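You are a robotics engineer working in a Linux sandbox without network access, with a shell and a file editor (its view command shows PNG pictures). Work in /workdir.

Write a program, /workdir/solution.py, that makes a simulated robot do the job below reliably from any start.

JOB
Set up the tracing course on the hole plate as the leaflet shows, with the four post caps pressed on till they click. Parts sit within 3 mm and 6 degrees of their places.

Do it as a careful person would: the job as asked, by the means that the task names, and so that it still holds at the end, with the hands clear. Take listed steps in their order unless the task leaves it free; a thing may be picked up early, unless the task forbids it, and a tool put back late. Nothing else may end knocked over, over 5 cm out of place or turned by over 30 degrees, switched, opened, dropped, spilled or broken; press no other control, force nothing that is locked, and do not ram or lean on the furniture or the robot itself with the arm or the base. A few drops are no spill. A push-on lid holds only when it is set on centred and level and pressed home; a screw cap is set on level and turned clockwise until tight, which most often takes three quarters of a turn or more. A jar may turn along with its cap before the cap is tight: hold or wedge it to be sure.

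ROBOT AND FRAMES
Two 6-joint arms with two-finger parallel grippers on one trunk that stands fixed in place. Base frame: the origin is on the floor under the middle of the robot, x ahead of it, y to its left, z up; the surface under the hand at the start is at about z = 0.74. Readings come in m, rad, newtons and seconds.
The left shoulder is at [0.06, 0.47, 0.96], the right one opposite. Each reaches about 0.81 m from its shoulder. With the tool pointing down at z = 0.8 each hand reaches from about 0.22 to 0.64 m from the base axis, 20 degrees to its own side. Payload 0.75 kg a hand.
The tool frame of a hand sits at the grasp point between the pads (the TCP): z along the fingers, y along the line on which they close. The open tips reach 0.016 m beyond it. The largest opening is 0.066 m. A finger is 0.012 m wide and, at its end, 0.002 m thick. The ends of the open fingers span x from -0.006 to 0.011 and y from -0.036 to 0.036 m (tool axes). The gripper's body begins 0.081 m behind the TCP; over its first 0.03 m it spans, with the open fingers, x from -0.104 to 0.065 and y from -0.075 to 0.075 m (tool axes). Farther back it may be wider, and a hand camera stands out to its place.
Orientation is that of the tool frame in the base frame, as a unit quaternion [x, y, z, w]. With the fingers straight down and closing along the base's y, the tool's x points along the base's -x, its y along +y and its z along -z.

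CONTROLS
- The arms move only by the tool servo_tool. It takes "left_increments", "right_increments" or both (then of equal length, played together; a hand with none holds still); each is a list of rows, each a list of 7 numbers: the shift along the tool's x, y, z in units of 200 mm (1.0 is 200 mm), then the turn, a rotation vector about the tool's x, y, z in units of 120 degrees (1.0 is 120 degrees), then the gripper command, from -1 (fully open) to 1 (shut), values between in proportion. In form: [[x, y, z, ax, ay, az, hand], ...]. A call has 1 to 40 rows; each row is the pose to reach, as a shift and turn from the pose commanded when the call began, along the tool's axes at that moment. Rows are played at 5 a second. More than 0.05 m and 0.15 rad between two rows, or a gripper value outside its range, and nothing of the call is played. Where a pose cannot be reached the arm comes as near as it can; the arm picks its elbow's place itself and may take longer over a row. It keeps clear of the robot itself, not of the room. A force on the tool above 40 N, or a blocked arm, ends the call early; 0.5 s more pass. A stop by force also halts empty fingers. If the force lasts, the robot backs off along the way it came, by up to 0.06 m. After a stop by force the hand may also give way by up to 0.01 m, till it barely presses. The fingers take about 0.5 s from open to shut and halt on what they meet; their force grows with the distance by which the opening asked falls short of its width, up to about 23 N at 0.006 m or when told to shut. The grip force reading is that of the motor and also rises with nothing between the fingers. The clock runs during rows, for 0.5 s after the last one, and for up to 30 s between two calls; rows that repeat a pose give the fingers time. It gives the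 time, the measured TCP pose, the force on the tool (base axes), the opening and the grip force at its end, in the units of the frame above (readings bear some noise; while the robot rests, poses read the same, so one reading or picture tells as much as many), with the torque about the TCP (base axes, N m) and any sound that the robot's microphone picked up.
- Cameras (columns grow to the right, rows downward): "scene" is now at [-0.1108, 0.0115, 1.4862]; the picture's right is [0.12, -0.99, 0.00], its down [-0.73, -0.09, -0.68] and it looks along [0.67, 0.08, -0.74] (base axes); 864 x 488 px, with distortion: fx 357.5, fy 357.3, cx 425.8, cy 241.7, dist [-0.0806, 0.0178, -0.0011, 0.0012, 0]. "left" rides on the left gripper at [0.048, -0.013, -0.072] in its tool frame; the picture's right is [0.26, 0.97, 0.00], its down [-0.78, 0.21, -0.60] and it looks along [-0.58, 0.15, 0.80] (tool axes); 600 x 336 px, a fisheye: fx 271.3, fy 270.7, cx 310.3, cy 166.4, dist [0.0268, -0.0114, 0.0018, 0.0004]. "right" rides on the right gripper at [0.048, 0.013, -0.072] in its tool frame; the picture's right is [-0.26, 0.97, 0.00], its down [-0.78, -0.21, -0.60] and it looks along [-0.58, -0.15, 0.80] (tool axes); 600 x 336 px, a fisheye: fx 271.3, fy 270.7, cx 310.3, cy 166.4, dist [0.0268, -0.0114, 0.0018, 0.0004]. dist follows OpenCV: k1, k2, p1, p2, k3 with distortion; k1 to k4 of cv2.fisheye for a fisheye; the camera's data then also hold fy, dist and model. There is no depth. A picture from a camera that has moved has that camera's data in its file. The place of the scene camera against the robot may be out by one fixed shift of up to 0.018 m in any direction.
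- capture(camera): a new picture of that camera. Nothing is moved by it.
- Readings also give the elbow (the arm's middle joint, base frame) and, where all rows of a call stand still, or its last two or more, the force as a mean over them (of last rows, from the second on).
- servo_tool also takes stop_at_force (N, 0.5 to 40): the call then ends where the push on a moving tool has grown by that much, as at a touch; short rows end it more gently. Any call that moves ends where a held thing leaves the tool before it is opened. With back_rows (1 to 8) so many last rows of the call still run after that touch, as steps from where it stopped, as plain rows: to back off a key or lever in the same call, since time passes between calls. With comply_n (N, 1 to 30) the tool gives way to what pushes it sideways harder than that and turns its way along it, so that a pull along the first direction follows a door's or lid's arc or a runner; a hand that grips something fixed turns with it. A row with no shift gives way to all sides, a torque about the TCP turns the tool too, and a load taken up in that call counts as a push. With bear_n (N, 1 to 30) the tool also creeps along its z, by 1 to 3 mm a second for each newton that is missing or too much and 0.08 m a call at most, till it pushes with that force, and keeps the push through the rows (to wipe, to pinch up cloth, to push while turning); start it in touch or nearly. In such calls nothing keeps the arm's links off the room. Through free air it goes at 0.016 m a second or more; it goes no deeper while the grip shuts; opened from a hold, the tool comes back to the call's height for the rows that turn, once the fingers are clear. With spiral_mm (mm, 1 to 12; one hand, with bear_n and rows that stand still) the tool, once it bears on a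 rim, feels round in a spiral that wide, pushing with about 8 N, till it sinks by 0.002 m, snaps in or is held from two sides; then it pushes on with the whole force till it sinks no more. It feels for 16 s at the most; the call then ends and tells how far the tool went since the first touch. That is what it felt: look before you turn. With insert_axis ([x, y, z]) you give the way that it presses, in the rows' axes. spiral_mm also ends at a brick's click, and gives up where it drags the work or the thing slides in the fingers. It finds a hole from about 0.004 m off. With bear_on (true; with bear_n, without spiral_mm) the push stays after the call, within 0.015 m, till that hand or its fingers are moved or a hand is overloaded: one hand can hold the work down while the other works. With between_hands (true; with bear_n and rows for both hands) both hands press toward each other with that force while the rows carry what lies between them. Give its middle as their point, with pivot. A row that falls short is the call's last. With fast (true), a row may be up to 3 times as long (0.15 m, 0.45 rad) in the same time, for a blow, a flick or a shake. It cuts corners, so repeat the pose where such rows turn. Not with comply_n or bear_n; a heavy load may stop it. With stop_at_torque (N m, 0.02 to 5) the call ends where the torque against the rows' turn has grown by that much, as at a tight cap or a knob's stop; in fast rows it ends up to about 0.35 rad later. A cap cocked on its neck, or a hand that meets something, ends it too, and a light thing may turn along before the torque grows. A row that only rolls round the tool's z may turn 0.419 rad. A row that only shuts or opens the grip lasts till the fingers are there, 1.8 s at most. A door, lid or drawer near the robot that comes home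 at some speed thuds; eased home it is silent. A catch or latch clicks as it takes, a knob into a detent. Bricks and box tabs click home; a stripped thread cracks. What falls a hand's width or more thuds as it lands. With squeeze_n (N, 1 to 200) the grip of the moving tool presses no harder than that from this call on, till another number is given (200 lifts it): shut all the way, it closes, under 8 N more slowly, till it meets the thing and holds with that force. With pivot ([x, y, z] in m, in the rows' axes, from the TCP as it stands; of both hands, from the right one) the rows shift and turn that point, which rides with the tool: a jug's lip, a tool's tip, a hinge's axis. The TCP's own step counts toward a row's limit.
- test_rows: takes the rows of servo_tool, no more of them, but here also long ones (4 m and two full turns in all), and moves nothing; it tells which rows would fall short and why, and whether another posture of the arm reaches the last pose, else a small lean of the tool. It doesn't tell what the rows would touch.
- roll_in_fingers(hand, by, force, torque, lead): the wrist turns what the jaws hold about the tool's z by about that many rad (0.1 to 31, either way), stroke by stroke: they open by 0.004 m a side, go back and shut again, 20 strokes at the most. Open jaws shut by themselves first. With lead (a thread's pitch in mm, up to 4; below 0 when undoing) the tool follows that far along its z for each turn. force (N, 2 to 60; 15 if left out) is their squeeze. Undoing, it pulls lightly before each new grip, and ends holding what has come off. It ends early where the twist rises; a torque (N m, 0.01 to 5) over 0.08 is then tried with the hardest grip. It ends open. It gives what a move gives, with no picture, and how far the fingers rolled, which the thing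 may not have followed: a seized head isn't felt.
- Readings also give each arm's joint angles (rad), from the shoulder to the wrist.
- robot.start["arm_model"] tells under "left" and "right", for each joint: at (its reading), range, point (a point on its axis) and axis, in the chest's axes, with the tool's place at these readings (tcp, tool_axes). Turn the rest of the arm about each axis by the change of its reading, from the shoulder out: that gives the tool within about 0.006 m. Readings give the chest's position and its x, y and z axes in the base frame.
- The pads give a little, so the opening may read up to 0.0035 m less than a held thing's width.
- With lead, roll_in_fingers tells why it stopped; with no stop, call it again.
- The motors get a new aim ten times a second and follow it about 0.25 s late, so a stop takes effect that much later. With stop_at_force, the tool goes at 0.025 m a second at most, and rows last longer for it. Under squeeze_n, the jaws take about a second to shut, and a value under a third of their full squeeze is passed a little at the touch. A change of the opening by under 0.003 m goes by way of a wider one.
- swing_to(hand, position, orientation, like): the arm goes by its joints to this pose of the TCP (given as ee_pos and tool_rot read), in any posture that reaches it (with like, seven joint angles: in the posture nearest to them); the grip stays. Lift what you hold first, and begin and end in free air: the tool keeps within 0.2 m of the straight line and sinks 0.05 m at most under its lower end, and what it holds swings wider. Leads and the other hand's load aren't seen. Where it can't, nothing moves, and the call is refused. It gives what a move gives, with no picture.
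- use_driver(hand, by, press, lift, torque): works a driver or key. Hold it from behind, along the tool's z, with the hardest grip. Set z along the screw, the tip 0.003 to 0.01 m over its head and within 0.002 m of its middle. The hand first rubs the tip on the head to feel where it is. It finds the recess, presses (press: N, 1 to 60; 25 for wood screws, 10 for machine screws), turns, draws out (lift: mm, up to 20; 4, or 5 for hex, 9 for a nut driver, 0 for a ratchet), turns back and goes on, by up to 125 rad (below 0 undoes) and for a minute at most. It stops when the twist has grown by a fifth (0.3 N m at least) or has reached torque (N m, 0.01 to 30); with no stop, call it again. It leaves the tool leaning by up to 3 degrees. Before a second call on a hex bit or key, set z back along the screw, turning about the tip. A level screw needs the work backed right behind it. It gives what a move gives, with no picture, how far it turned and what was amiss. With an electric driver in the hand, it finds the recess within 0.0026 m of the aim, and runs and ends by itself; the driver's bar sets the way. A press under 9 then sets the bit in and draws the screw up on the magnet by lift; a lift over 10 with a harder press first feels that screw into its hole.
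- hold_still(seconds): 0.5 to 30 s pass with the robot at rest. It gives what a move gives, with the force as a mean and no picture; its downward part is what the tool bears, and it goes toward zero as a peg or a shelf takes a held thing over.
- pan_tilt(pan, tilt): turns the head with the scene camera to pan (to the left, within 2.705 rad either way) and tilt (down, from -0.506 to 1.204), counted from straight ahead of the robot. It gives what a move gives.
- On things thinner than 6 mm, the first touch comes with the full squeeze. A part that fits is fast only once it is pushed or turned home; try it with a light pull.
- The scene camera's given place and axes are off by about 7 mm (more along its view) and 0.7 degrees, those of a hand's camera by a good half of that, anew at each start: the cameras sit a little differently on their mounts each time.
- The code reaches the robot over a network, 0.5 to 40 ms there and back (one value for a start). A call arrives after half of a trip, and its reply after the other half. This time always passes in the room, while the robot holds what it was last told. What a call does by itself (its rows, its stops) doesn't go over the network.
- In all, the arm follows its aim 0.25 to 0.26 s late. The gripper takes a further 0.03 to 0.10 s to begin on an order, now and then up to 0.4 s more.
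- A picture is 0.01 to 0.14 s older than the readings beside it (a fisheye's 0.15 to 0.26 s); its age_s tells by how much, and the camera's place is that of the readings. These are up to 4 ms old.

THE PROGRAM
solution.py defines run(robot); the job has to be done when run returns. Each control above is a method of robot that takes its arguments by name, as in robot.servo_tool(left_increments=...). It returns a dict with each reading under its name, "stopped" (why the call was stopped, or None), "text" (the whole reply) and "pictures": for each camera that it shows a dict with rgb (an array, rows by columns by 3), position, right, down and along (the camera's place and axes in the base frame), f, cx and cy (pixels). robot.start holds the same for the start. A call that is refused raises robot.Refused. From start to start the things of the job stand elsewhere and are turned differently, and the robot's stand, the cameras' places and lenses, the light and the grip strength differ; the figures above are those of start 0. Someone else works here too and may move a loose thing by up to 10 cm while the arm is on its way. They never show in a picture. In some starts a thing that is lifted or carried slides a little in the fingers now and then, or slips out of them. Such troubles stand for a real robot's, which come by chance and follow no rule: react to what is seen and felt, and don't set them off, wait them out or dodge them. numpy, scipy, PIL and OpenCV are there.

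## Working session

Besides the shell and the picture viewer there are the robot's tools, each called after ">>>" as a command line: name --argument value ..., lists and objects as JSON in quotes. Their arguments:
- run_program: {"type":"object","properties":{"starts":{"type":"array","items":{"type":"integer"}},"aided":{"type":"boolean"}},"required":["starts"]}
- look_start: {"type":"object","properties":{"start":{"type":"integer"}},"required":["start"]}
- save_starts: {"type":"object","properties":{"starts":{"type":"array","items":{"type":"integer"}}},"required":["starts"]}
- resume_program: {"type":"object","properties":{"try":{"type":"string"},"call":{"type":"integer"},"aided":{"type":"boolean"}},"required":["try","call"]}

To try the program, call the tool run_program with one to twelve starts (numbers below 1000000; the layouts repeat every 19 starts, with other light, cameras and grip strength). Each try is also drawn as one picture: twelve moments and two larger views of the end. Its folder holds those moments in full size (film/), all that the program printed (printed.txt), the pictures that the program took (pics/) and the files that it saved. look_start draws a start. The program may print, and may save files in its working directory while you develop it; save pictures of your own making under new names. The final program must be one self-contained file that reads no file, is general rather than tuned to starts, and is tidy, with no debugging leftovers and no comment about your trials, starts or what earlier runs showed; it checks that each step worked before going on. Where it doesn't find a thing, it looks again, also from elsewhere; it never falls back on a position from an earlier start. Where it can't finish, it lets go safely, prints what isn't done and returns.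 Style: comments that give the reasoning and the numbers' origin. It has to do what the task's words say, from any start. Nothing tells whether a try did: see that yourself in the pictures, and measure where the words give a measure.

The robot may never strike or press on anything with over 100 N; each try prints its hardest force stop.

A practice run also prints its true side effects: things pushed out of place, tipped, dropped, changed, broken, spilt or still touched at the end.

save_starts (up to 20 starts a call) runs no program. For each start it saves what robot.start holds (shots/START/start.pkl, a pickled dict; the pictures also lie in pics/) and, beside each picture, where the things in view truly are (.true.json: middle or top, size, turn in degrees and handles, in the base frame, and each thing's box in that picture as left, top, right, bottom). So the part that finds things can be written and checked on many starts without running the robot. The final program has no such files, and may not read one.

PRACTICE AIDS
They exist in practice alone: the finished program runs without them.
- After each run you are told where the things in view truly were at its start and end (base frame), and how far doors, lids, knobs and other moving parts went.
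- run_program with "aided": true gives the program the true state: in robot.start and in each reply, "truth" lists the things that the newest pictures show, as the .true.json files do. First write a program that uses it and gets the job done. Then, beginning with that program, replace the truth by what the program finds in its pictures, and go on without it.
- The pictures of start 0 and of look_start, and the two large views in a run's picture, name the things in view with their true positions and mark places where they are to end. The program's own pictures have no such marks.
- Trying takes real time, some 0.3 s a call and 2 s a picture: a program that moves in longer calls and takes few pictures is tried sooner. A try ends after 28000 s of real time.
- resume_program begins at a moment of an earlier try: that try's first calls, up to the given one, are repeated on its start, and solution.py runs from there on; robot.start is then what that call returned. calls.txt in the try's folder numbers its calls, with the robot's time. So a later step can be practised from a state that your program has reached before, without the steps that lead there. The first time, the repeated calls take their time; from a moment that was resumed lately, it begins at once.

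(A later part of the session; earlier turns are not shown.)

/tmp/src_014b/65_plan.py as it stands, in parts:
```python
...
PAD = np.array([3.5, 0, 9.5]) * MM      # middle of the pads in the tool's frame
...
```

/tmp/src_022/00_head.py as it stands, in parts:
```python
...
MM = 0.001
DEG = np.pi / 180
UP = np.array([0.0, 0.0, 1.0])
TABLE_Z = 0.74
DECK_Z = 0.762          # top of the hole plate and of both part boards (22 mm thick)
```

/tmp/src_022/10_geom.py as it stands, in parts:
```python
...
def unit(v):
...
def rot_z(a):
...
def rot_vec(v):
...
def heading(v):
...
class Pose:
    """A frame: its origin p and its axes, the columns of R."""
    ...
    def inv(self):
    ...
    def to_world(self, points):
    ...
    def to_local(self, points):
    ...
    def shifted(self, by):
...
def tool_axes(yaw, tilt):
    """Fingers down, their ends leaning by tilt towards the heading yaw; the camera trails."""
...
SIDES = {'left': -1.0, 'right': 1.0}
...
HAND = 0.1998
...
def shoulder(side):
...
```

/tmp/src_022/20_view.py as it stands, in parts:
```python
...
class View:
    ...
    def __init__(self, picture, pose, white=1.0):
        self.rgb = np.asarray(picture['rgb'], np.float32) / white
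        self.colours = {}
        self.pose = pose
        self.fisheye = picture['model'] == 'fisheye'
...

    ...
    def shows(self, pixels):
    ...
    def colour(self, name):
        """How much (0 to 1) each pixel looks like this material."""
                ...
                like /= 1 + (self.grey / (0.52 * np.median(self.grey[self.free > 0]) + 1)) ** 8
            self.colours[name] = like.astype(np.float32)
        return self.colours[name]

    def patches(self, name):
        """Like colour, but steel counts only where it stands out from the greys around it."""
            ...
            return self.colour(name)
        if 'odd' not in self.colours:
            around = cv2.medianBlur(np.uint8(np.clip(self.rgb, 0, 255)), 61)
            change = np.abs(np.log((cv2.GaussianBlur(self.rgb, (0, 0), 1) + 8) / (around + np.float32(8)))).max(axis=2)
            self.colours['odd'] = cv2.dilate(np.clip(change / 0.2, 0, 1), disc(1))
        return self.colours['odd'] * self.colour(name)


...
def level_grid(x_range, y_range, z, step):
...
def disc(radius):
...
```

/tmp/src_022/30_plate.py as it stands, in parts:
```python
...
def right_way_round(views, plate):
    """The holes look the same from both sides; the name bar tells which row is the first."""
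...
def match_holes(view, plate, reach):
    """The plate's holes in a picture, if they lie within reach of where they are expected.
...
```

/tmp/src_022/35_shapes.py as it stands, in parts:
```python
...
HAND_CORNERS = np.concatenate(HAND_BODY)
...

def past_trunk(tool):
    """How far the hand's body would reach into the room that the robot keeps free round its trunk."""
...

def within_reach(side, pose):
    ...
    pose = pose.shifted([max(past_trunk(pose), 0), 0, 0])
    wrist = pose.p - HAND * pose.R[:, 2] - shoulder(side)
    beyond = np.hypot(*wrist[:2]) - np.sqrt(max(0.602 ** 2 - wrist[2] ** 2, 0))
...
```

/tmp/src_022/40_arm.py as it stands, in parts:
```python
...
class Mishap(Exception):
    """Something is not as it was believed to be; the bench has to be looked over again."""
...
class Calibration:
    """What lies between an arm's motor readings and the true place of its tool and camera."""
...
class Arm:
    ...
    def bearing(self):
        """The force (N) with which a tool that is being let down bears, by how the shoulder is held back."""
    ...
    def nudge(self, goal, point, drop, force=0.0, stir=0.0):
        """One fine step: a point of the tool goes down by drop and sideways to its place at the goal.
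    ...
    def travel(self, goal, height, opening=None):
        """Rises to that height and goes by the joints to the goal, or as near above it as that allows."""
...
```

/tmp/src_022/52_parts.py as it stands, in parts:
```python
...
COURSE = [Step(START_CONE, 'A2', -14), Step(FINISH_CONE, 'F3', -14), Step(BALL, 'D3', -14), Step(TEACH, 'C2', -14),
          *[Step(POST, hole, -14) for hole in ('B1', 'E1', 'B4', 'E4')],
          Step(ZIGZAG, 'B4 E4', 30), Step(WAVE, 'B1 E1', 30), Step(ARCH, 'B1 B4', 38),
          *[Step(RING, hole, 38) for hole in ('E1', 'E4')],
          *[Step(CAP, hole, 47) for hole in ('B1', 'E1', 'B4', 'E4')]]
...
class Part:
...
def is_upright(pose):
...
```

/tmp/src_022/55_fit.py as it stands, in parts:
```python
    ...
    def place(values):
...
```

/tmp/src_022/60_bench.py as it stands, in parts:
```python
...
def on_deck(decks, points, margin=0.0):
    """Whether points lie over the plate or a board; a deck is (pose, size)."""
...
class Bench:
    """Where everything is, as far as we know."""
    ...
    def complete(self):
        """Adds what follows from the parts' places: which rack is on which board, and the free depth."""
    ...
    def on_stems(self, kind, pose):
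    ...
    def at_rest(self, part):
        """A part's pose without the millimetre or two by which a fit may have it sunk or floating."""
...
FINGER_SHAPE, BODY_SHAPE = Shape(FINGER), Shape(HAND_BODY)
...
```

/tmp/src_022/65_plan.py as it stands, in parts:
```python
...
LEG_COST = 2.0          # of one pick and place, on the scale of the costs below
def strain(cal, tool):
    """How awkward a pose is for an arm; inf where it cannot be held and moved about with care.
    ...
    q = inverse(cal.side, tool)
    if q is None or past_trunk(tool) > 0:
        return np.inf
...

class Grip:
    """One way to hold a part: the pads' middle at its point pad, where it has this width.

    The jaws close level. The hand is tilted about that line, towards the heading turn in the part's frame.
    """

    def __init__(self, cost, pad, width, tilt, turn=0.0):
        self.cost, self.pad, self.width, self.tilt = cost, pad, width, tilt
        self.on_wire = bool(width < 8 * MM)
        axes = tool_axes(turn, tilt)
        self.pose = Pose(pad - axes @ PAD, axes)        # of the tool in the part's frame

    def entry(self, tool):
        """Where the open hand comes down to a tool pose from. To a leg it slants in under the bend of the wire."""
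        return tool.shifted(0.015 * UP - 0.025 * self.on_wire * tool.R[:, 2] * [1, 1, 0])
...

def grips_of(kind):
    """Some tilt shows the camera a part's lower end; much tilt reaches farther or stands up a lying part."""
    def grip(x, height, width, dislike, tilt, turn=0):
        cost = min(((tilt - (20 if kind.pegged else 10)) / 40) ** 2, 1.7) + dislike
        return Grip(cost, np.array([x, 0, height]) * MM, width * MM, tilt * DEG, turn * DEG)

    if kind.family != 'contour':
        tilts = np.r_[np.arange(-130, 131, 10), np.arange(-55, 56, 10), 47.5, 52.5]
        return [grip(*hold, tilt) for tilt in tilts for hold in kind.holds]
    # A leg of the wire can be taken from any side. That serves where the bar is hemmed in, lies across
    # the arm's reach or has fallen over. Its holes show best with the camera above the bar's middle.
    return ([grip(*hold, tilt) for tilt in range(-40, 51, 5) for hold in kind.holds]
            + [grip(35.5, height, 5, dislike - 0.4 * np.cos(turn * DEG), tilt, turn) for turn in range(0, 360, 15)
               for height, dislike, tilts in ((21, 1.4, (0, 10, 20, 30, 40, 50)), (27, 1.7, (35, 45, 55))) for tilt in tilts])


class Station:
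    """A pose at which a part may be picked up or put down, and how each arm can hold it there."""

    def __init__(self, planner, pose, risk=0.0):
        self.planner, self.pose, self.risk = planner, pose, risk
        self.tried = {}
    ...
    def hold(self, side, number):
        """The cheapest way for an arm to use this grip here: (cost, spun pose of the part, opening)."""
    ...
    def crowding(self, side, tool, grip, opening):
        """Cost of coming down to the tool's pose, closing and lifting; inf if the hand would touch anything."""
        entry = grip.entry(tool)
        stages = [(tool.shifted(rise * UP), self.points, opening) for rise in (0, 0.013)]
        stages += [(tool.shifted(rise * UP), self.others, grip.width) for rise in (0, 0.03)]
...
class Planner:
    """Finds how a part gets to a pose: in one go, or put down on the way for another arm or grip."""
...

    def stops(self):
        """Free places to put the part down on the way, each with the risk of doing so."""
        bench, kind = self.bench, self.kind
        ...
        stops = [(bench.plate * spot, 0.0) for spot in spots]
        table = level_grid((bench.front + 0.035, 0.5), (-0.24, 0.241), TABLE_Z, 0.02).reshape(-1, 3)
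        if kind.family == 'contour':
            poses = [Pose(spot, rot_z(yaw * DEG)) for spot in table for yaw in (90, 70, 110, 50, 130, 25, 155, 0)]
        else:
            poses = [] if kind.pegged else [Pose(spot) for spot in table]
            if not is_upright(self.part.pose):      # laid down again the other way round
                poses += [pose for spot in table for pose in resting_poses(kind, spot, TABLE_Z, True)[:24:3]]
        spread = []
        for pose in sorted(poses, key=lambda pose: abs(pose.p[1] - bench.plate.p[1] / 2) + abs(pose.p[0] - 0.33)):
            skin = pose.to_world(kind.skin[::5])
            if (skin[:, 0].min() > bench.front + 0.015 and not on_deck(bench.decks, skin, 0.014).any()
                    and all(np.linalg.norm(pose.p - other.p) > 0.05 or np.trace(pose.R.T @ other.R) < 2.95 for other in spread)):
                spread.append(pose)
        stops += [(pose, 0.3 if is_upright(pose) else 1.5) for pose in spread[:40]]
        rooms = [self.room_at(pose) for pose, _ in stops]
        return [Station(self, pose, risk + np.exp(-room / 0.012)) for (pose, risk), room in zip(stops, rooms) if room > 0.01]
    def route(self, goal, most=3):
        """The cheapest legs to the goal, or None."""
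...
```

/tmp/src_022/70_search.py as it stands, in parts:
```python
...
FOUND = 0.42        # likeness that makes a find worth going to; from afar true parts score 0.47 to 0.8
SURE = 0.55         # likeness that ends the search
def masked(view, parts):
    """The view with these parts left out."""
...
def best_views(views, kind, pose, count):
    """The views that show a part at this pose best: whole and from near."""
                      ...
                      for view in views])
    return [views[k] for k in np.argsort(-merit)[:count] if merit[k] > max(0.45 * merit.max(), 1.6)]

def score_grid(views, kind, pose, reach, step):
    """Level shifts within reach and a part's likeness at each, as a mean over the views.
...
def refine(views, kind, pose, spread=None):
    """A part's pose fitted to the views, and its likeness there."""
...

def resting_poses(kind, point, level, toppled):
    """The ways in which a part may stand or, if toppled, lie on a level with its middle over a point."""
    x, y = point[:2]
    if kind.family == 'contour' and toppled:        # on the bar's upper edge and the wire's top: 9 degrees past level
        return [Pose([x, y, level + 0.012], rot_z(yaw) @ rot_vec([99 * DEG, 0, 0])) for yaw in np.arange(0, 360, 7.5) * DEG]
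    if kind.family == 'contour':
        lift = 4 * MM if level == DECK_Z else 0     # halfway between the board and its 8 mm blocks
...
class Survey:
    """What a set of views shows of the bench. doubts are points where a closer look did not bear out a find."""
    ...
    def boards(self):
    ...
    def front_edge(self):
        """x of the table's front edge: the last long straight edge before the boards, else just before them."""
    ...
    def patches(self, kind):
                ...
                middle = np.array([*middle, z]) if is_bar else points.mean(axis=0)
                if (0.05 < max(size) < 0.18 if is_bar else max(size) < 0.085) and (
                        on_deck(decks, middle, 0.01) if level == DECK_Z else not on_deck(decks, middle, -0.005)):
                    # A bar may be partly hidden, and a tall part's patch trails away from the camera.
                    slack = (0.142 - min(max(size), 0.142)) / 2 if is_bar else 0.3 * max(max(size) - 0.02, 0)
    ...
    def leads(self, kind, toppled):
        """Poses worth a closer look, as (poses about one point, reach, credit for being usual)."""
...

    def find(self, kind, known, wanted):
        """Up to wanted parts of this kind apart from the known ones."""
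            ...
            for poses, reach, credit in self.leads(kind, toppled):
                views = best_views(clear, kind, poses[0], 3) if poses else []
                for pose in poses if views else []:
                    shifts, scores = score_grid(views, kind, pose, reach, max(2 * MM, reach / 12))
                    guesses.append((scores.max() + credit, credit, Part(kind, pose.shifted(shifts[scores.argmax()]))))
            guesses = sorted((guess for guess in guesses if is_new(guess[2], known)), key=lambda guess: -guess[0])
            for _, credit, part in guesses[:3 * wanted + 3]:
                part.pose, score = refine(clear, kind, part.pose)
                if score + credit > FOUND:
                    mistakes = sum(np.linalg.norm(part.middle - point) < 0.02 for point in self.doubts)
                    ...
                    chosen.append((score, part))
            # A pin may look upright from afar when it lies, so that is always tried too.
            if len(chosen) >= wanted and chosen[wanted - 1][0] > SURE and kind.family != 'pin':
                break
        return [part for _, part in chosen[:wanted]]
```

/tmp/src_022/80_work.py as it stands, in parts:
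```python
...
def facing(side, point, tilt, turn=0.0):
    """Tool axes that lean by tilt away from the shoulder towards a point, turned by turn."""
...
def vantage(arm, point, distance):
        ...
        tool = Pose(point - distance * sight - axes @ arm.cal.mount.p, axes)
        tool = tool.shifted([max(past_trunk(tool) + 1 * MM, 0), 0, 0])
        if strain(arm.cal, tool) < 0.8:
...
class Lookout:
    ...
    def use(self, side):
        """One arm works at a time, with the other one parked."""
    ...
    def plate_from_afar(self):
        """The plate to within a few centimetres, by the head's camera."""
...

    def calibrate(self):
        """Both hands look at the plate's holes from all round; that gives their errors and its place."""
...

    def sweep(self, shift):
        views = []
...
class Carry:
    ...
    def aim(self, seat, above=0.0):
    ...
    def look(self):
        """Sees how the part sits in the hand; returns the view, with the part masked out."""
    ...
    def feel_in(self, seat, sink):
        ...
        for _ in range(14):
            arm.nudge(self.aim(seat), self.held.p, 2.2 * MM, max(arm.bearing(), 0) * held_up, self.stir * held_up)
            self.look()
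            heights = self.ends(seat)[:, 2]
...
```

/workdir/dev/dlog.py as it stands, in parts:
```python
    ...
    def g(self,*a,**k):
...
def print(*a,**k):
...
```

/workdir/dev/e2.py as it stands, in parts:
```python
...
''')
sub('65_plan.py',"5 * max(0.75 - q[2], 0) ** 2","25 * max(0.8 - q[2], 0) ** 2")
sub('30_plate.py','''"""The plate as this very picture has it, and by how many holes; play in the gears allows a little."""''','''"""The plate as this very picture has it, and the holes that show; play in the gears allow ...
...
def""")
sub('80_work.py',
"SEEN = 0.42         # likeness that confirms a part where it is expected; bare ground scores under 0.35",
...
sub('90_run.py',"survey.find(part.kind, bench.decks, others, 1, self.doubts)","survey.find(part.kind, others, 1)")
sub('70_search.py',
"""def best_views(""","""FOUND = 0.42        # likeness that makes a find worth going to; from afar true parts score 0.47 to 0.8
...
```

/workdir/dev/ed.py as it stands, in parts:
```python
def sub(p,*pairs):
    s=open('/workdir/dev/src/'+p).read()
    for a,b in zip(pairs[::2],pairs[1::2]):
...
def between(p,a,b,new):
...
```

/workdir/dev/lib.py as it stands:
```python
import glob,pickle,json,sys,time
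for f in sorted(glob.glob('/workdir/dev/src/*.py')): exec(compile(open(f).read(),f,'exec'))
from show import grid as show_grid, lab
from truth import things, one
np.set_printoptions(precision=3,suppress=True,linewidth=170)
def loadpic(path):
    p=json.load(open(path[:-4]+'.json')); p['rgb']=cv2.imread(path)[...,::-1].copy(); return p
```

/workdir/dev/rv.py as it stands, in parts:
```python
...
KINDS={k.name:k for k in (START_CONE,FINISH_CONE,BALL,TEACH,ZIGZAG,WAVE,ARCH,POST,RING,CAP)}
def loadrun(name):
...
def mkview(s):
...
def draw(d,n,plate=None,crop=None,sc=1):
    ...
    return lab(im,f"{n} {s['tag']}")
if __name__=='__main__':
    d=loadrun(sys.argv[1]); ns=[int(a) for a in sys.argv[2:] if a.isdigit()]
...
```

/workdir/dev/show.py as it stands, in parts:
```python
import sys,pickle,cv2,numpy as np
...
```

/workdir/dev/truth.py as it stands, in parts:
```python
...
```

```bash
cd /workdir/dev; cat > /tmp/e.py <<'E'
import sys; sys.path.append('/workdir/dev')
from ed import *
between('35_shapes.py','def past_trunk','    wrist = pose.p - HAND','''def inward(tool):
    """The shift that takes the hand's body out of the room kept free round the trunk, and off any side wall.

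    The bench may stand in a corner, so a hand goes only 0.2 m farther out than its shoulder.
    """
    x, y, z = tool.to_world(HAND_CORNERS).T
    ahead = 0.178 - np.min(x + 2 * np.maximum(z - 0.97, 0))
    return np.array([max(ahead, 0), max(-0.67 - y.min(), 0) + min(0.67 - y.max(), 0), 0])


def within_reach(side, pose):
    """The pose, moved as far as it takes to stay in the room and to keep the elbow a little bent."""
    pose = pose.shifted(inward(pose))
''')
sub('65_plan.py','past_trunk(tool) > 0:','inward(tool).any():',
'''        entry = grip.entry(tool)
        stages = [''','''        if abs(inward(tool.shifted(0.1 * tool.R[:, 2] / tool.R[2, 2]))[1]) > 0.02:
            return np.inf           # the first look, from farther back along the fingers, would be at the wall
        entry = grip.entry(tool)
        stages = [''',
'''    # the arm's reach or has fallen over. Its holes show best with the camera above the bar's middle.
''','''    # the arm's reach or has fallen over. With the camera above the bar's middle, neither hole shows.
''',
'dislike - 0.4 * np.cos(turn * DEG)','dislike + 0.2 * np.cos(turn * DEG)','((21, 1.4, (0, 10, 20, 30, 40, 50)), (27, 1.7, (35, 45, 55)))','((21, 1.6, (0, 10, 20, 30, 40, 50)), (27, 1.9, (35, 45, 55)))')
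sub('80_work.py','tool.shifted([max(past_trunk(tool) + 1 * MM, 0), 0, 0])','tool.shifted(1.02 * inward(tool))')
between('80_work.py','    def calibrate(self):','    def sweep(','''    def circle(self, arm, plate):
        """Views of the plate from all round, each with the arm's motor angles."""
        for tilt, turn, distance in self.CALIBRATION_VIEWS:
            axes = facing(arm.side, plate.p, tilt, turn)
            tool = Pose(plate.p - distance * axes @ arm.cal.mount.R[:, 2], axes)
            tool.p[2] = max(tool.p[2], 0.89)
            for _ in range(30):
                if strain(arm.cal, tool) > 1:
                    tool.p += 0.01 * unit((shoulder(arm.side) - tool.p) * [1, 1, 0])
            arm.travel(tool, self.height)
            yield arm.look(), arm.q

    def calibrate(self):
        """Both hands look at the plate's holes; that gives their errors and its place."""
        plate, sightings, views = self.plate_from_afar(), [], []
        for side, arm in self.arms.items():
            arm.cal = Calibration(side)
        for side in SIDES:
            arm, count = self.use(side), 0
            shots = [(match_holes(view, plate, 0.08), view, q) for view, q in self.circle(arm, plate)]
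            # The pattern repeats, so the view with most of it comes first; the others then have to agree.
            for match, view, q in sorted(shots, key=lambda shot: -len(shot[0][0]) if shot[0] else 0):
                view.pose = arm.cal.tool(q) * arm.cal.mount
                match = match_holes(view, plate, 0.025) if count else match
                if match and (count == 0 or np.linalg.norm(match[2].p - view.pose.p) < 0.025):
                    sightings.append((side, q, plate.inv() * match[2]))
                    views.append(view)
                    plate, count = calibrate(self.arms, plate, sightings), count + 1
            if count < 5 or np.abs(arm.cal.x / Calibration.SPREAD).max() > 4.5:
                raise Mishap(f'the {side} hand does not make out the holes of the plate')
        for view, (_, _, camera) in zip(views, sightings):
            view.pose = plate * camera
        self.bench = Bench(right_way_round(views, plate))

''')
sub('80_work.py','''            arm.nudge(self.aim(seat), self.held.p, 2.2 * MM, max(arm.bearing(), 0) * held_up, self.stir * held_up)
''','''            if held_up:     # stirring frees the joints of their friction, and that lets the hand down too
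                arm.nudge(self.aim(seat), self.held.p, 0.8 * MM, max(arm.bearing(), 0), self.stir)
            else:
                arm.nudge(self.aim(seat), self.held.p, 2.2 * MM)
''')
sub('20_view.py','''            self.colours[name] = like.astype(np.float32)
''','''            self.colours.clear()
            self.colours[name] = like.astype(np.float32)
''','''        if 'odd' not in self.colours:
            around = cv2.medianBlur(np.uint8(np.clip(self.rgb, 0, 255)), 61)
            change = np.abs(np.log((cv2.GaussianBlur(self.rgb, (0, 0), 1) + 8) / (around + np.float32(8)))).max(axis=2)
            self.colours['odd'] = cv2.dilate(np.clip(change / 0.2, 0, 1), disc(1))
        return self.colours['odd'] * self.colour(name)
''','''        around = cv2.medianBlur(np.uint8(np.clip(self.rgb, 0, 255)), 61)
        change = np.abs(np.log((cv2.GaussianBlur(self.rgb, (0, 0), 1) + 8) / (around + np.float32(8)))).max(axis=2)
        return cv2.dilate(np.clip(change / 0.2, 0, 1), disc(1)) * self.colour(name)
''','        self.colours = {}\n','        self.colours = {}                                   # the last one worked out\n')
sub('70_search.py','''def resting_poses(''','''def climb(views, kind, pose):
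    """A contour that fell may rest on an edge or on other parts; its lean and height are found step by step."""
    views, middle, best = best_views(views, kind, pose, 3), Pose(0.02 * UP), 0.0
    steps = np.diag([0, 0, 7 * MM, 12 * DEG, 6 * DEG, 4 * DEG])[2:]
    for _ in range(8):
        trials = [pose] + [pose.shifted(step[:3]) * middle * Pose(R=rot_vec(step[3:])) * middle.inv()
                           for step in np.r_[steps, -steps]]
        grids = [score_grid(views, kind, trial, 0.01, 2 * MM) for trial in trials]
        k = int(np.argmax([scores.max() for _, scores in grids]))
        shifts, scores = grids[k]
        if scores.max() < best + 0.01:
            break
        pose, best = trials[k].shifted(shifts[scores.argmax()]), scores.max()
    return pose


def resting_poses(''',
'''    if kind.family == 'contour' and toppled:        # on the bar's upper edge and the wire's top: 9 degrees past level
        return [Pose([x, y, level + 0.012], rot_z(yaw) @ rot_vec([99 * DEG, 0, 0])) for yaw in np.arange(0, 360, 7.5) * DEG]
''','''    if kind.family == 'contour' and toppled:        # lying flat, it is on the wire's top at 9 degrees past level
        return [Pose([x, y, level + 0.012], rot_z(yaw * DEG) @ rot_vec([lean * DEG, 0, 0]))
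                for lean in (8, 50, 99) for yaw in np.arange(0, 360, 7.5)]
''',
'''                if (0.05 < max(size) < 0.18 if is_bar else max(size) < 0.085) and (
                        on_deck(decks, middle, 0.01) if level == DECK_Z else not on_deck(decks, middle, -0.005)):
''','''                feet = points if is_bar else middle[None]       # a bar may bridge the gap between two decks
                carried = on_deck(decks, feet, 0.01) if level == DECK_Z else ~on_deck(decks, feet, -0.005)
                if carried.any() and (0.05 < max(size) < 0.18 if is_bar else max(size) < 0.085):
''',
'''                part.pose, score = refine(clear, kind, part.pose)
''','''                if toppled and kind.family == 'contour':
                    part.pose = climb(clear, kind, part.pose)
                part.pose, score = refine(clear, kind, part.pose)
''',
'''            # A pin may look upright from afar when it lies, so that is always tried too.
            if len(chosen) >= wanted and chosen[wanted - 1][0] > SURE and kind.family != 'pin':
''','''            # A pin or a cap may look upright from afar when it lies, so that is always tried too.
            if len(chosen) >= wanted and chosen[wanted - 1][0] > SURE and kind.family not in ('pin', 'cap'):
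''')
E
python3 /tmp/e.py && python3 t_sv3.py 022_start48:1:zig 022_start43:2:wave 022_start43:3:wave 022_start43:4:wave 022_start43:5:wave 021_start34:2:wave 022_start56:0:cap
```

```text
022_start48 1 10s 1 [(array([482., 123., 768.]), array([-0.02, -0.06,  1.  ]), np.float64(0.52))]
022_start43 2 5s 1 []
022_start43 3 35s 1 [(array([526., 329., 770.]), array([-0.02,  0.48,  0.88]), np.float64(0.66))]
022_start43 4 8s 1 [(array([526., 328., 768.]), array([0.  , 0.5 , 0.87]), np.float64(0.73))]
022_start43 5 24s 1 [(array([526., 328., 768.]), array([0.03, 0.49, 0.87]), np.float64(0.7))]
021_start34 2 3s 1 []
022_start56 0 3s 4 [(array([ 401., -354.,  770.]), array([0., 0., 1.]), np.float64(0.76)), (array([ 400., -405.,  770.]), array([0., 0., 1.]), np.float64(0.76)), (array([ 400., -304.,  770.]), array([0., 0., 1.]), np.float64(0.74)), (array([ 342., -203.,  749.]), array([-1.,  0.,  0.]), np.float64(0.61))]
```

```bash
cd /workdir/dev; python3 - <<'E'
from rv import *
d=loadrun('022_start43'); print([(e['n'],[p[0][:4] for p in e['parts'] if 'cont' in p[0]]) for e in d['events']])
e=d['events'][2]; n=e['n']-16
k=[i for i in range(n,n+16) if d['shots'][i]['side']=='left']
show_grid([draw(d,i,None,(40,0,560,250)) for i in k[:6]],3)
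d=loadrun('021_start34'); print([(e['n'],[p[0][:4] for p in e['parts'] if 'cont' in p[0]]) for e in d['events']])
E
grep -E "wave contour middle" -o ../runs/021_start34/*.txt | head -1; grep MISHAP ../runs/021_start34/log.txt | head
```

```text
[(32, ['arch', 'wave', 'zigz']), (117, ['arch', 'wave', 'zigz']), (153, ['arch', 'zigz']), (169, ['arch', 'zigz']), (185, ['arch', 'zigz', 'wave']), (201, ['arch', 'zigz', 'wave']), (217, ['arch', 'zigz']), (233, ['arch', 'zigz'])]
[(32, ['arch', 'wave', 'zigz']), (100, ['arch', 'wave', 'zigz']), (126, ['arch', 'wave', 'zigz']), (153, ['arch', 'zigz']), (169, ['arch', 'zigz']), (185, ['arch', 'zigz']), (201, ['arch', 'zigz']), (217, ['arch', 'zigz'])]
!! MISHAP the zigzag contour is not home
!! MISHAP the right arm was stopped: stopped in row 6 (right hand): the held thing left the tool; the commanded pose is now the measured one
!! MISHAP the wave contour is not home
!! MISHAP no wave contour is to be seen
!! MISHAP no wave contour is to be seen
!! MISHAP no wave contour is to be seen
!! MISHAP no wave contour is to be seen
!! MISHAP no wave contour is to be seen
```

View /tmp/g.png

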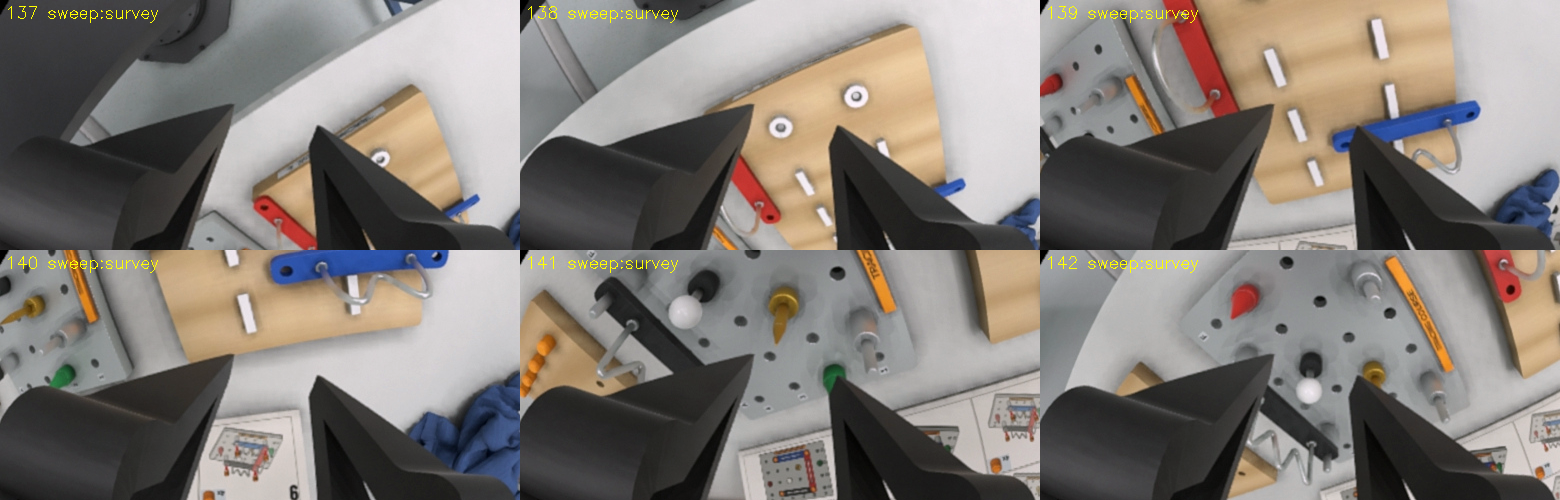

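```bash
cd /workdir/dev; cat > t_rec.py <<'E'
from rv import *
def setup(name,ev,kn):
    d=loadrun(name); e=d['events'][int(ev)]
    views=[mkview(s) for s in d['shots'][e['n']-16:e['n']]]
    b=Bench(Pose(*e['plate'])); sv=Survey(views,b,[]); b.boards=sv.boards(); b.front=sv.front_edge()
    kind=[k for k in KINDS.values() if k.name.startswith(kn)][0]
    for p in e['parts']:
        if p[2] is not None or p[0]!=kind.name:
            P=Part(KINDS[p[0]],Pose(*p[1])); P.step=None if p[2] is None else COURSE[p[2]]; b.parts.append(P)
    return d,views,b,sv,kind
def show(legs):
    return None if not legs else ' | '.join('%s t%.0f u%.0f pad%s c%.1f to%s%s'%(l.side[0],l.grip.tilt/DEG,heading(np.cross(l.grip.pose.R[:,1],UP))/DEG,(l.grip.pad/MM)[[0,2]].round(),l.cost-LEG_COST,(l.target.p/MM).round(),'' if is_upright(l.target) else 'L') for l in legs)
if __name__=='__main__':
  for name in sys.argv[1:]:
    d,views,b,sv,kind=setup(*name.split(':')); t0=time.time()
    print(name,'patches',[((m/MM).round(),l,round(r,3)) for m,l,r in sv.patches(kind)])
    F=sv.find(kind,b.parts,1); b.parts+=F; b.complete()
    print('  %.0fs'%(time.time()-t0),[((p.middle/MM).round(),p.pose.R[2].round(2),round(refine(views,kind,p.pose)[1],2)) for p in F],flush=True)
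    if F:
        t0=time.time(); step=[s for s in COURSE if s.kind is kind and s not in [p.step for p in b.parts]][0]
        print('  ',show(Planner(b,{s:Calibration(s,x) for s,x in d['cal'].items()},F[0]).route(b.place(step))),'%.0fs'%(time.time()-t0))
E
python3 t_rec.py 022_start43:2:wave 022_start43:4:wave 022_start48:1:zig 021_start34:3:wave 021_start34:4:wave 022_start41:2:teach
```

```text
022_start43:2:wave patches [(array([530., 336., 745.]), 0.74, 0.008), (array([720., 504., 745.]), 0.74, 0.042), (array([525., 329., 771.]), 0.762, 0.01)]
  2s []
022_start43:4:wave patches [(array([536., 339., 745.]), 0.74, 0.01), (array([716., 479., 745.]), 0.74, 0.038), (array([525., 329., 771.]), 0.762, 0.01)]
  6s [(array([526., 328., 768.]), array([0.  , 0.5 , 0.87]), np.float64(0.73))]
   l t20 u-150 pad[36. 21.] c2.8 to[478.  72. 792.] 2s
022_start48:1:zig patches [(array([ 196., -148.,  745.]), 0.74, 0.045), (array([195.,  97., 745.]), 0.74, 0.044), (array([211., 260., 745.]), 0.74, 0.035), (array([ 213., -282.,  745.]), 0.74, 0.041), (array([450., -87., 745.]), 0.74, 0.029), (array([486., 123., 745.]), 0.74, 0.008), (array([697., 483., 745.]), 0.74, 0.051), (array([477., 118., 771.]), 0.762, 0.008)]
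  8s [(array([482., 123., 768.]), array([-0.02, -0.06,  1.  ]), np.float64(0.52))]
   r t35 u-165 pad[36. 27.] c2.4 to[460. -53. 792.] 3s
021_start34:3:wave patches [(array([724., 506., 745.]), 0.74, 0.045), (array([499., -44., 771.]), 0.762, 0.008)]
  18s [(array([499., -47., 771.]), array([-0.03,  0.93, -0.37]), np.float64(0.72))]
   None 13s
021_start34:4:wave patches [(array([521., -43., 771.]), 0.762, 0.043)]
  2s []
022_start41:2:teach patches [(array([ 347., -555.,  752.]), 0.74, 0.019)]
  1s [(array([ 348., -557.,  750.]), array([-1., -0.,  0.]), np.float64(0.6))]
   r t-110 u0 pad[ 0. 23.] c3.4 to[ 396. -180.  750.]L | r t52 u0 pad[ 0. 26.] c1.8 to[418. -38. 748.] 3s
```

```bash
cd /workdir/dev; cat > /tmp/e.py <<'E'
import sys; sys.path.append('/workdir/dev')
from ed import *
sub('70_search.py','''                views = best_views(clear, kind, poses[0], 3) if poses else []
                for pose in poses if views else []:
                    shifts, scores = score_grid(views, kind, pose, reach, max(2 * MM, reach / 12))
                    guesses.append((scores.max() + credit, credit, Part(kind, pose.shifted(shifts[scores.argmax()]))))
''','''                for pose in poses:
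                    shifts, scores = score_grid(best_views(clear, kind, pose, 3), kind, pose, reach, max(2 * MM, reach / 12))
                    guesses.append((scores.max() + credit, credit, Part(kind, pose.shifted(shifts[scores.argmax()]))))
''','max(0.45 * merit.max(), 1.6)]','max(0.45 * merit.max(), 1.2)]')
sub('65_plan.py','''for tilt in tilts])
''','''for tilt in tilts]
            + [grip(35.5, 21, 5, 1.2, way * tilt, 90) for tilt in (70, 85, 100, 115) for way in (-1, 1)]
            + [grip(35.5, 21, 5, 1.2, way * tilt, -90) for tilt in (70, 85, 100, 115) for way in (-1, 1)])
''')
E
python3 /tmp/e.py; python3 t_rec.py 022_start43:2:wave 021_start34:3:wave 021_start34:4:wave 021_start34:5:wave;  python3 t_sv3.py 021_start34:3:wave
```

```text
022_start43:2:wave patches [(array([530., 336., 745.]), 0.74, 0.008), (array([720., 504., 745.]), 0.74, 0.042), (array([525., 329., 771.]), 0.762, 0.01)]
  14s []
021_start34:3:wave patches [(array([724., 506., 745.]), 0.74, 0.045), (array([499., -44., 771.]), 0.762, 0.008)]
  28s [(array([498., -45., 774.]), array([-0.01,  0.93, -0.37]), np.float64(0.55))]
   None 13s
021_start34:4:wave patches [(array([521., -43., 771.]), 0.762, 0.043)]
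  16s [(array([497., -44., 772.]), array([-0.  ,  0.99, -0.16]), np.float64(0.54))]
   None 13s
021_start34:5:wave patches [(array([520., -45., 771.]), 0.762, 0.041)]
  16s []
021_start34 3 27s 1 [(array([498., -45., 774.]), array([-0.01,  0.93, -0.37]), np.float64(0.55))]
```

View /tmp/g.png

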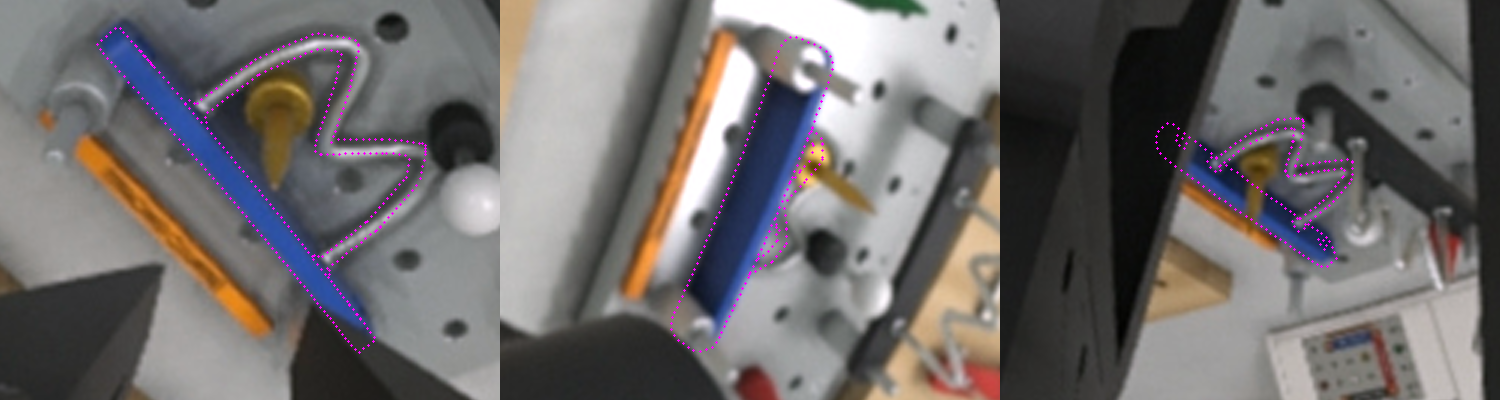

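```bash
cd /workdir/dev; cat > /tmp/d.py <<'E'
import sys; sys.path.append('/workdir/dev')
from t_rec import *
import lib
d,views,b,sv,kind=setup(*sys.argv[1].split(':'))
_r=lib.refine; _c=lib.climb
def refine(v,k,p,s=None):
    r=_r(v,k,p,s); print('  refine',(r[0].p/MM).round(),r[0].R[2].round(2),round(heading(r[0].R[:,0])/DEG),round(r[1],2),len(best_views(v,k,p,3))); return r
def climb(v,k,p):
    r=_c(v,k,p); print('climb',(p.p/MM).round(),p.R[2].round(2),round(heading(p.R[:,0])/DEG),'->',(r.p/MM).round(),r.R[2].round(2)); return r
lib.refine=refine; lib.climb=climb
sv.find(kind,b.parts,1)
E
python3 /tmp/d.py 022_start43:2:wave | tail -19
```

```text
  refine [528. 328. 766.] [-0.01 -0.01  1.  ] 94 0.42 2
  refine [531. 329. 763.] [-0.01  0.01  1.  ] 90 0.35 1
  refine [758. 486. 740.] [0. 0. 1.] 120 0.0 0
  refine [762. 483. 740.] [0. 0. 1.] 128 0.0 0
  refine [533. 328. 745.] [ 0.01 -0.02  1.  ] 89 0.33 2
  refine [748. 476. 740.] [0. 0. 1.] 52 0.0 0
climb [751. 480. 752.] [ 0.    0.99 -0.16] 165 -> [751. 480. 752.] [ 0.    0.99 -0.16]
  refine [751. 480. 752.] [ 0.    0.99 -0.16] 165 0.0 0
climb [758. 483. 752.] [ 0.    0.99 -0.16] 142 -> [758. 483. 752.] [ 0.    0.99 -0.16]
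  refine [758. 483. 752.] [ 0.    0.99 -0.16] 142 0.0 0
climb [748. 473. 752.] [ 0.    0.99 -0.16] 150 -> [748. 473. 752.] [ 0.    0.99 -0.16]
  refine [748. 473. 752.] [ 0.    0.99 -0.16] 150 0.0 0
climb [751. 483. 752.] [ 0.    0.99 -0.16] 135 -> [751. 483. 752.] [ 0.    0.99 -0.16]
  refine [751. 483. 752.] [ 0.    0.99 -0.16] 135 0.0 0
climb [748. 473. 752.] [ 0.    0.99 -0.16] -128 -> [742. 469. 752.] [-0.02  0.99 -0.16]
  refine [742. 470. 752.] [-0.02  0.99 -0.16] -134 0.4 1
climb [744. 483. 752.] [ 0.    0.99 -0.16] 158 -> [744. 483. 752.] [ 0.    0.99 -0.16]
  refine [744. 483. 752.] [ 0.    0.99 -0.16] 158 0.0 0
```

```bash
cd /workdir/dev; cat > /tmp/e.py <<'E'
import sys; sys.path.append('/workdir/dev')
from ed import *
between('70_search.py','    def find(self','','''    def guesses(self, views, kind, toppled):
        """The three likeliest poses of each lead, as (score, credit, part)."""
        for poses, reach, credit in self.leads(kind, toppled):
            scored = []
            for pose in poses:
                shifts, scores = score_grid(best_views(views, kind, pose, 3), kind, pose, reach, max(2 * MM, reach / 12))
                pose = pose.shifted(shifts[scores.argmax()])
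                if best_views(views, kind, pose, 1):
                    scored.append((scores.max() + credit, credit, Part(kind, pose)))
            yield from sorted(scored, key=lambda guess: -guess[0])[:3]

    def find(self, kind, known, wanted):
        """Up to wanted parts of this kind apart from the known ones."""
        found = []

        def is_new(part, others):
            if self.bench.on_stems(kind, part.pose):
                others = [other for other in others if other.kind is kind]
            return all(other.kind.shape.distance(other.pose.to_local([part.middle]))[0] > 3 * MM for other in others)

        for toppled in (False, True):
            # What lies low may be half hidden by the parts that stand round it.
            clear = [masked(view, known if toppled else []) for view in self.views]
            guesses = [guess for guess in self.guesses(clear, kind, toppled) if is_new(guess[2], known)]
            for _, credit, part in sorted(guesses, key=lambda guess: -guess[0])[:3 * wanted + 5]:
                if toppled and kind.family == 'contour':
                    part.pose = climb(clear, kind, part.pose)
                part.pose, score = refine(clear, kind, part.pose)
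                if score + credit > FOUND:
                    mistakes = sum(np.linalg.norm(part.middle - point) < 0.02 for point in self.doubts)
                    found.append((score + credit - 0.1 * mistakes, part))
            chosen = []
            for score, part in sorted(found, key=lambda entry: -entry[0]):
                if is_new(part, known + [other for _, other in chosen]):
                    chosen.append((score, part))
            # A pin or a cap may look upright from afar when it lies, so that is always tried too.
            if len(chosen) >= wanted and chosen[wanted - 1][0] > SURE and kind.family not in ('pin', 'cap'):
                break
        return [part for _, part in chosen[:wanted]]
''')
between('65_plan.py','class Grip:','    def entry','''class Grip:
    """One way to hold a part: the pads' middle at its point pad, where it has this width.

    The hand is tilted about the line on which the jaws close, towards the heading turn in the part's frame.
    That line is level with the part upright or, with on_edge, with the part fallen on its side.
    """

    def __init__(self, cost, pad, width, tilt, turn, on_edge):
        self.cost, self.pad, self.width, self.tilt = cost, pad, width, tilt
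        self.on_wire = bool(width < 7 * MM)
        axes = rot_vec([-90 * DEG * on_edge, 0, 0]) @ tool_axes(turn, tilt)
        self.pose = Pose(pad - axes @ PAD, axes)        # of the tool in the part's frame

''')
between('65_plan.py','def grips_of','class Station','''def grips_of(kind):
    """Some tilt shows the camera a part's lower end; much tilt reaches farther or stands up a lying part."""
    def grip(x, height, width, dislike, tilt, turn=0, on_edge=False):
        cost = min(((tilt - (20 if kind.pegged else 10)) / 40) ** 2, 1.7) + dislike
        return Grip(cost, np.array([x, 2 * on_edge, height]) * MM, width * MM, tilt * DEG, turn * DEG, on_edge)

    if kind.family != 'contour':
        tilts = np.r_[np.arange(-130, 131, 10), np.arange(-55, 56, 10), 47.5, 52.5]
        return [grip(*hold, tilt) for tilt in tilts for hold in kind.holds]
    bar = [grip(*hold, tilt) for tilt in range(-40, 51, 5) for hold in kind.holds]
    # A leg of the wire can be taken from any side. That serves where the bar is hemmed in, lies across
    # the arm's reach or has fallen over. With the camera above the bar's middle, neither hole shows.
    legs = [grip(35.5, height, 5, dislike + 0.2 * np.cos(turn * DEG), tilt, turn) for turn in range(0, 360, 15)
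            for height, dislike, tilts in ((21, 1.6, range(0, 51, 10)), (27, 1.9, (35, 45, 55))) for tilt in tilts]
    # Taken by its edge, a fallen bar can be lifted out from between other things and laid down in the open.
    edge = [grip(x, 4, 8, 1.5 + (x / 30) ** 2, tilt, turn, True)
            for x in (0, -10, 10, -20, 20) for tilt in (-20, 0, 20) for turn in (0, 180)]
    return bar + legs + edge


''')
sub('65_plan.py','''            poses = [Pose(spot, rot_z(yaw * DEG)) for spot in table for yaw in (90, 70, 110, 50, 130, 25, 155, 0)]
        else:
            poses = [] if kind.pegged else [Pose(spot) for spot in table]
            if not is_upright(self.part.pose):      # laid down again the other way round
                poses += [pose for spot in table for pose in resting_poses(kind, spot, TABLE_Z, True)[:24:3]]
        spread = []
        for pose in sorted(poses, key=lambda pose: abs(pose.p[1] - bench.plate.p[1] / 2) + abs(pose.p[0] - 0.33)):
            skin = pose.to_world(kind.skin[::5])
            if (skin[:, 0].min() > bench.front + 0.015 and not on_deck(bench.decks, skin, 0.014).any()
                    and all(np.linalg.norm(pose.p - other.p) > 0.05 or np.trace(pose.R.T @ other.R) < 2.95 for other in spread)):
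                spread.append(pose)
        stops += [(pose, 0.3 if is_upright(pose) else 1.5) for pose in spread[:40]]
''','''            stops += [(pose, 0.3) for pose in self.on_table(Pose(), (90, 70, 110, 50, 130, 25, 155, 0))]
        elif not kind.pegged:
            stops += [(pose, 0.3) for pose in self.on_table(Pose(), [0])]
        if not is_upright(self.part.pose):      # laid down again, in the open or the other way round
            lying = resting_poses(kind, (0, 0), 0, True)[0]
            stops += [(pose, 1.5) for pose in self.on_table(lying, range(0, 360, 45))]
''','''        table = level_grid((bench.front + 0.035, 0.5), (-0.24, 0.241), TABLE_Z, 0.02).reshape(-1, 3)
''','','''    def stops(self):
''','''    def on_table(self, resting, yaws):
        """Up to 40 unlike poses on the bare table, handiest first. The table runs on past both boards."""
        bench, skin, chosen = self.bench, self.kind.skin[::5], []
        sides = [pose.p[1] for pose, _ in bench.decks]
        spots = level_grid((bench.front + 0.025, 0.55), (min(sides) - 0.2, max(sides) + 0.2), TABLE_Z, 0.02).reshape(-1, 3)
        for spot in sorted(spots, key=lambda spot: abs(spot[1] - bench.plate.p[1] / 2) + abs(spot[0] - 0.33)):
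            for pose in (Pose(spot, rot_z(yaw * DEG)) * resting for yaw in yaws):
                points = pose.to_world(skin)
                if points[:, 0].min() > bench.front + 0.015 and not on_deck(bench.decks, points, 0.014).any() and all(
                        np.linalg.norm(pose.p - other.p) > 0.05 or np.trace(pose.R.T @ other.R) < 2.95 for other in chosen):
                    chosen.append(pose)
            if len(chosen) >= 40:
                break
        return chosen

    def stops(self):
''')
sub('70_search.py','for lean in (8, 50, 99)','for lean in (99, 50, 8)')
E
python3 /tmp/e.py; python3 t_rec.py 022_start43:2:wave 021_start34:3:wave 021_start34:4:wave 021_start34:5:wave
```

```text
022_start43:2:wave patches [(array([530., 336., 745.]), 0.74, 0.008), (array([720., 504., 745.]), 0.74, 0.042), (array([525., 329., 771.]), 0.762, 0.01)]
  22s [(array([526., 328., 768.]), array([0.  , 0.37, 0.93]), np.float64(0.7))]
   l t20 u150 pad[36. 21.] c2.2 to[478.  71. 792.] 1s
021_start34:3:wave patches [(array([724., 506., 745.]), 0.74, 0.045), (array([499., -44., 771.]), 0.762, 0.008)]
  28s [(array([498., -45., 774.]), array([-0.01,  0.93, -0.37]), np.float64(0.55))]
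   None 32s
021_start34:4:wave patches [(array([521., -43., 771.]), 0.762, 0.043)]
  16s [(array([497., -41., 769.]), array([ 0.  ,  0.99, -0.17]), np.float64(0.39))]
   None 35s
021_start34:5:wave patches [(array([520., -45., 771.]), 0.762, 0.041)]
  17s []
```

```bash
cd /workdir/dev; cat > /tmp/d.py <<'E'
import sys; sys.path.append('/workdir/dev')
from t_rec import *
d,views,b,sv,kind=setup('021_start34',3,'wave')
yaw=np.arctan2(0,1)
F=sv.find(kind,b.parts,1); P=F[0]; pickle.dump((P.pose.p,P.pose.R),open('/tmp/p.pkl','wb')); print(P.pose.p,P.pose.R)
for n in (0,1):
    b.parts=[p for p in b.parts if p is not P]+[P]; b.complete()
    pl=Planner(b,{s:Calibration(s,x) for s,x in d['cal'].items()},P); src=Station(pl,b.at_rest(P))
    print([(s[0],(g.pad/MM).round().tolist(),round(g.tilt/DEG),round(src.hold(s,k)[0],1)) for k,g in enumerate(pl.grips) for s in SIDES if src.hold(s,k)[0]<np.inf][:20])
    st=pl.stops(); print(len(st),[((s.pose.p/MM).round().tolist()[:2],round(heading(s.pose.R[:,0])/DEG)) for s in st if not is_upright(s.pose)][:14], b.front)
    P.pose=Pose([*P.pose.p[:2],DECK_Z+0.012],rot_z(heading(P.pose.R[:,0]))@rot_vec([99*DEG*np.sign(P.pose.R[2,1]),0,0]))
E
python3 /tmp/d.py
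```

```text
[ 0.498 -0.049  0.776] [[-1.    -0.013 -0.006]
 [-0.01   0.372  0.928]
 [-0.01   0.928 -0.372]]
[]
81 [([320.0, 149.0], 90), ([320.0, 209.0], 90), ([380.0, 189.0], -90), ([320.0, 269.0], 90), ([380.0, 249.0], -90), ([320.0, 329.0], 90), ([380.0, 309.0], -90), ([320.0, 389.0], 90), ([380.0, 369.0], -135), ([380.0, 369.0], -90), ([320.0, -431.0], 90), ([360.0, 429.0], 90), ([360.0, 429.0], 135), ([400.0, 389.0], 180)] 0.29500000000000015
[]
81 [([320.0, 149.0], 90), ([320.0, 209.0], 90), ([380.0, 189.0], -90), ([320.0, 269.0], 90), ([380.0, 249.0], -90), ([320.0, 329.0], 90), ([380.0, 309.0], -90), ([320.0, 389.0], 90), ([380.0, 369.0], -135), ([380.0, 369.0], -90), ([320.0, -431.0], 90), ([360.0, 429.0], 90), ([360.0, 429.0], 135), ([400.0, 389.0], 180)] 0.29500000000000015
```

```bash
cd /workdir/dev; cat > /tmp/d.py <<'E'
import sys; sys.path.append('/workdir/dev')
from t_rec import *
d,views,b,sv,kind=setup('021_start34',3,'wave')
P=Part(kind,Pose(*pickle.load(open('/tmp/p.pkl','rb'))))
P.pose=Pose([*P.pose.p[:2],DECK_Z+0.012],rot_z(heading(P.pose.R[:,0]))@rot_vec([99*DEG*np.sign(P.pose.R[2,1]),0,0]))
b.parts+=[P]; b.complete()
pl=Planner(b,{s:Calibration(s,x) for s,x in d['cal'].items()},P); src=Station(pl,b.at_rest(P))
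for g in pl.grips:
    if abs(g.width-0.008)<1e-6 and g.tilt==0:
        for sp in (0,np.pi):
            t=src.pose*Pose(R=rot_z(sp))*g.pose
            if t.R[2,2]<-0.5:
                gap=g.width+0.009; out=[]
                for p in b.parts:
                    l=t.to_local(p.pose.to_world(p.kind.skin)); f=np.c_[l[:,0],np.abs(l[:,1])-gap/2,l[:,2]]; m=min(FINGER_SHAPE.distance(f).min(),BODY_SHAPE.distance(l).min())/MM
                    if m<4: out.append((p.kind.name[:5],round(m,1)))
                print((g.pad/MM).round(),t.R[:,0].round(1),[round(strain(pl.cals[s],t),1) for s in SIDES],out)
E
python3 /tmp/d.py
```

```text
[0. 2. 4.] [1. 0. 0.] [inf, inf] [('teach', np.float64(-2.3))]
[0. 2. 4.] [-1. -0. -0.] [inf, inf] [('teach', np.float64(1.5))]
[-10.   2.   4.] [1. 0. 0.] [inf, inf] []
[-10.   2.   4.] [-1. -0. -0.] [inf, inf] []
[10.  2.  4.] [1. 0. 0.] [inf, inf] [('teach', np.float64(-7.6))]
[10.  2.  4.] [-1. -0. -0.] [inf, inf] [('teach', np.float64(-7.6))]
[-20.   2.   4.] [1. 0. 0.] [inf, inf] []
[-20.   2.   4.] [-1. -0. -0.] [inf, inf] []
[20.  2.  4.] [1. 0. 0.] [inf, inf] [('teach', np.float64(-7.6))]
[20.  2.  4.] [-1. -0. -0.] [inf, inf] [('teach', np.float64(-7.6))]
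```

```bash
cd /workdir/dev; python3 - <<'E'
import sys; sys.path.append('/workdir/dev')
from ed import *
sub('65_plan.py','for tilt in (-20, 0, 20) for turn','for tilt in range(-45, 46, 15) for turn')
E
python3 t_rec.py 021_start34:3:wave 021_start34:4:wave; python3 t_sv3.py 021_start36:1:post 021_start21:1:post
```

```text
021_start34:3:wave patches [(array([724., 506., 745.]), 0.74, 0.045), (array([499., -44., 771.]), 0.762, 0.008)]
  25s [(array([498., -45., 774.]), array([-0.01,  0.93, -0.37]), np.float64(0.55))]
   None 33s
021_start34:4:wave patches [(array([521., -43., 771.]), 0.762, 0.043)]
  15s [(array([497., -41., 769.]), array([ 0.  ,  0.99, -0.17]), np.float64(0.39))]
   None 35s
021_start36 1 32s 1 [(array([ 413., -139.,  771.]), array([-1., -0.,  0.]), np.float64(0.45))]
021_start21 1 35s 1 []
```

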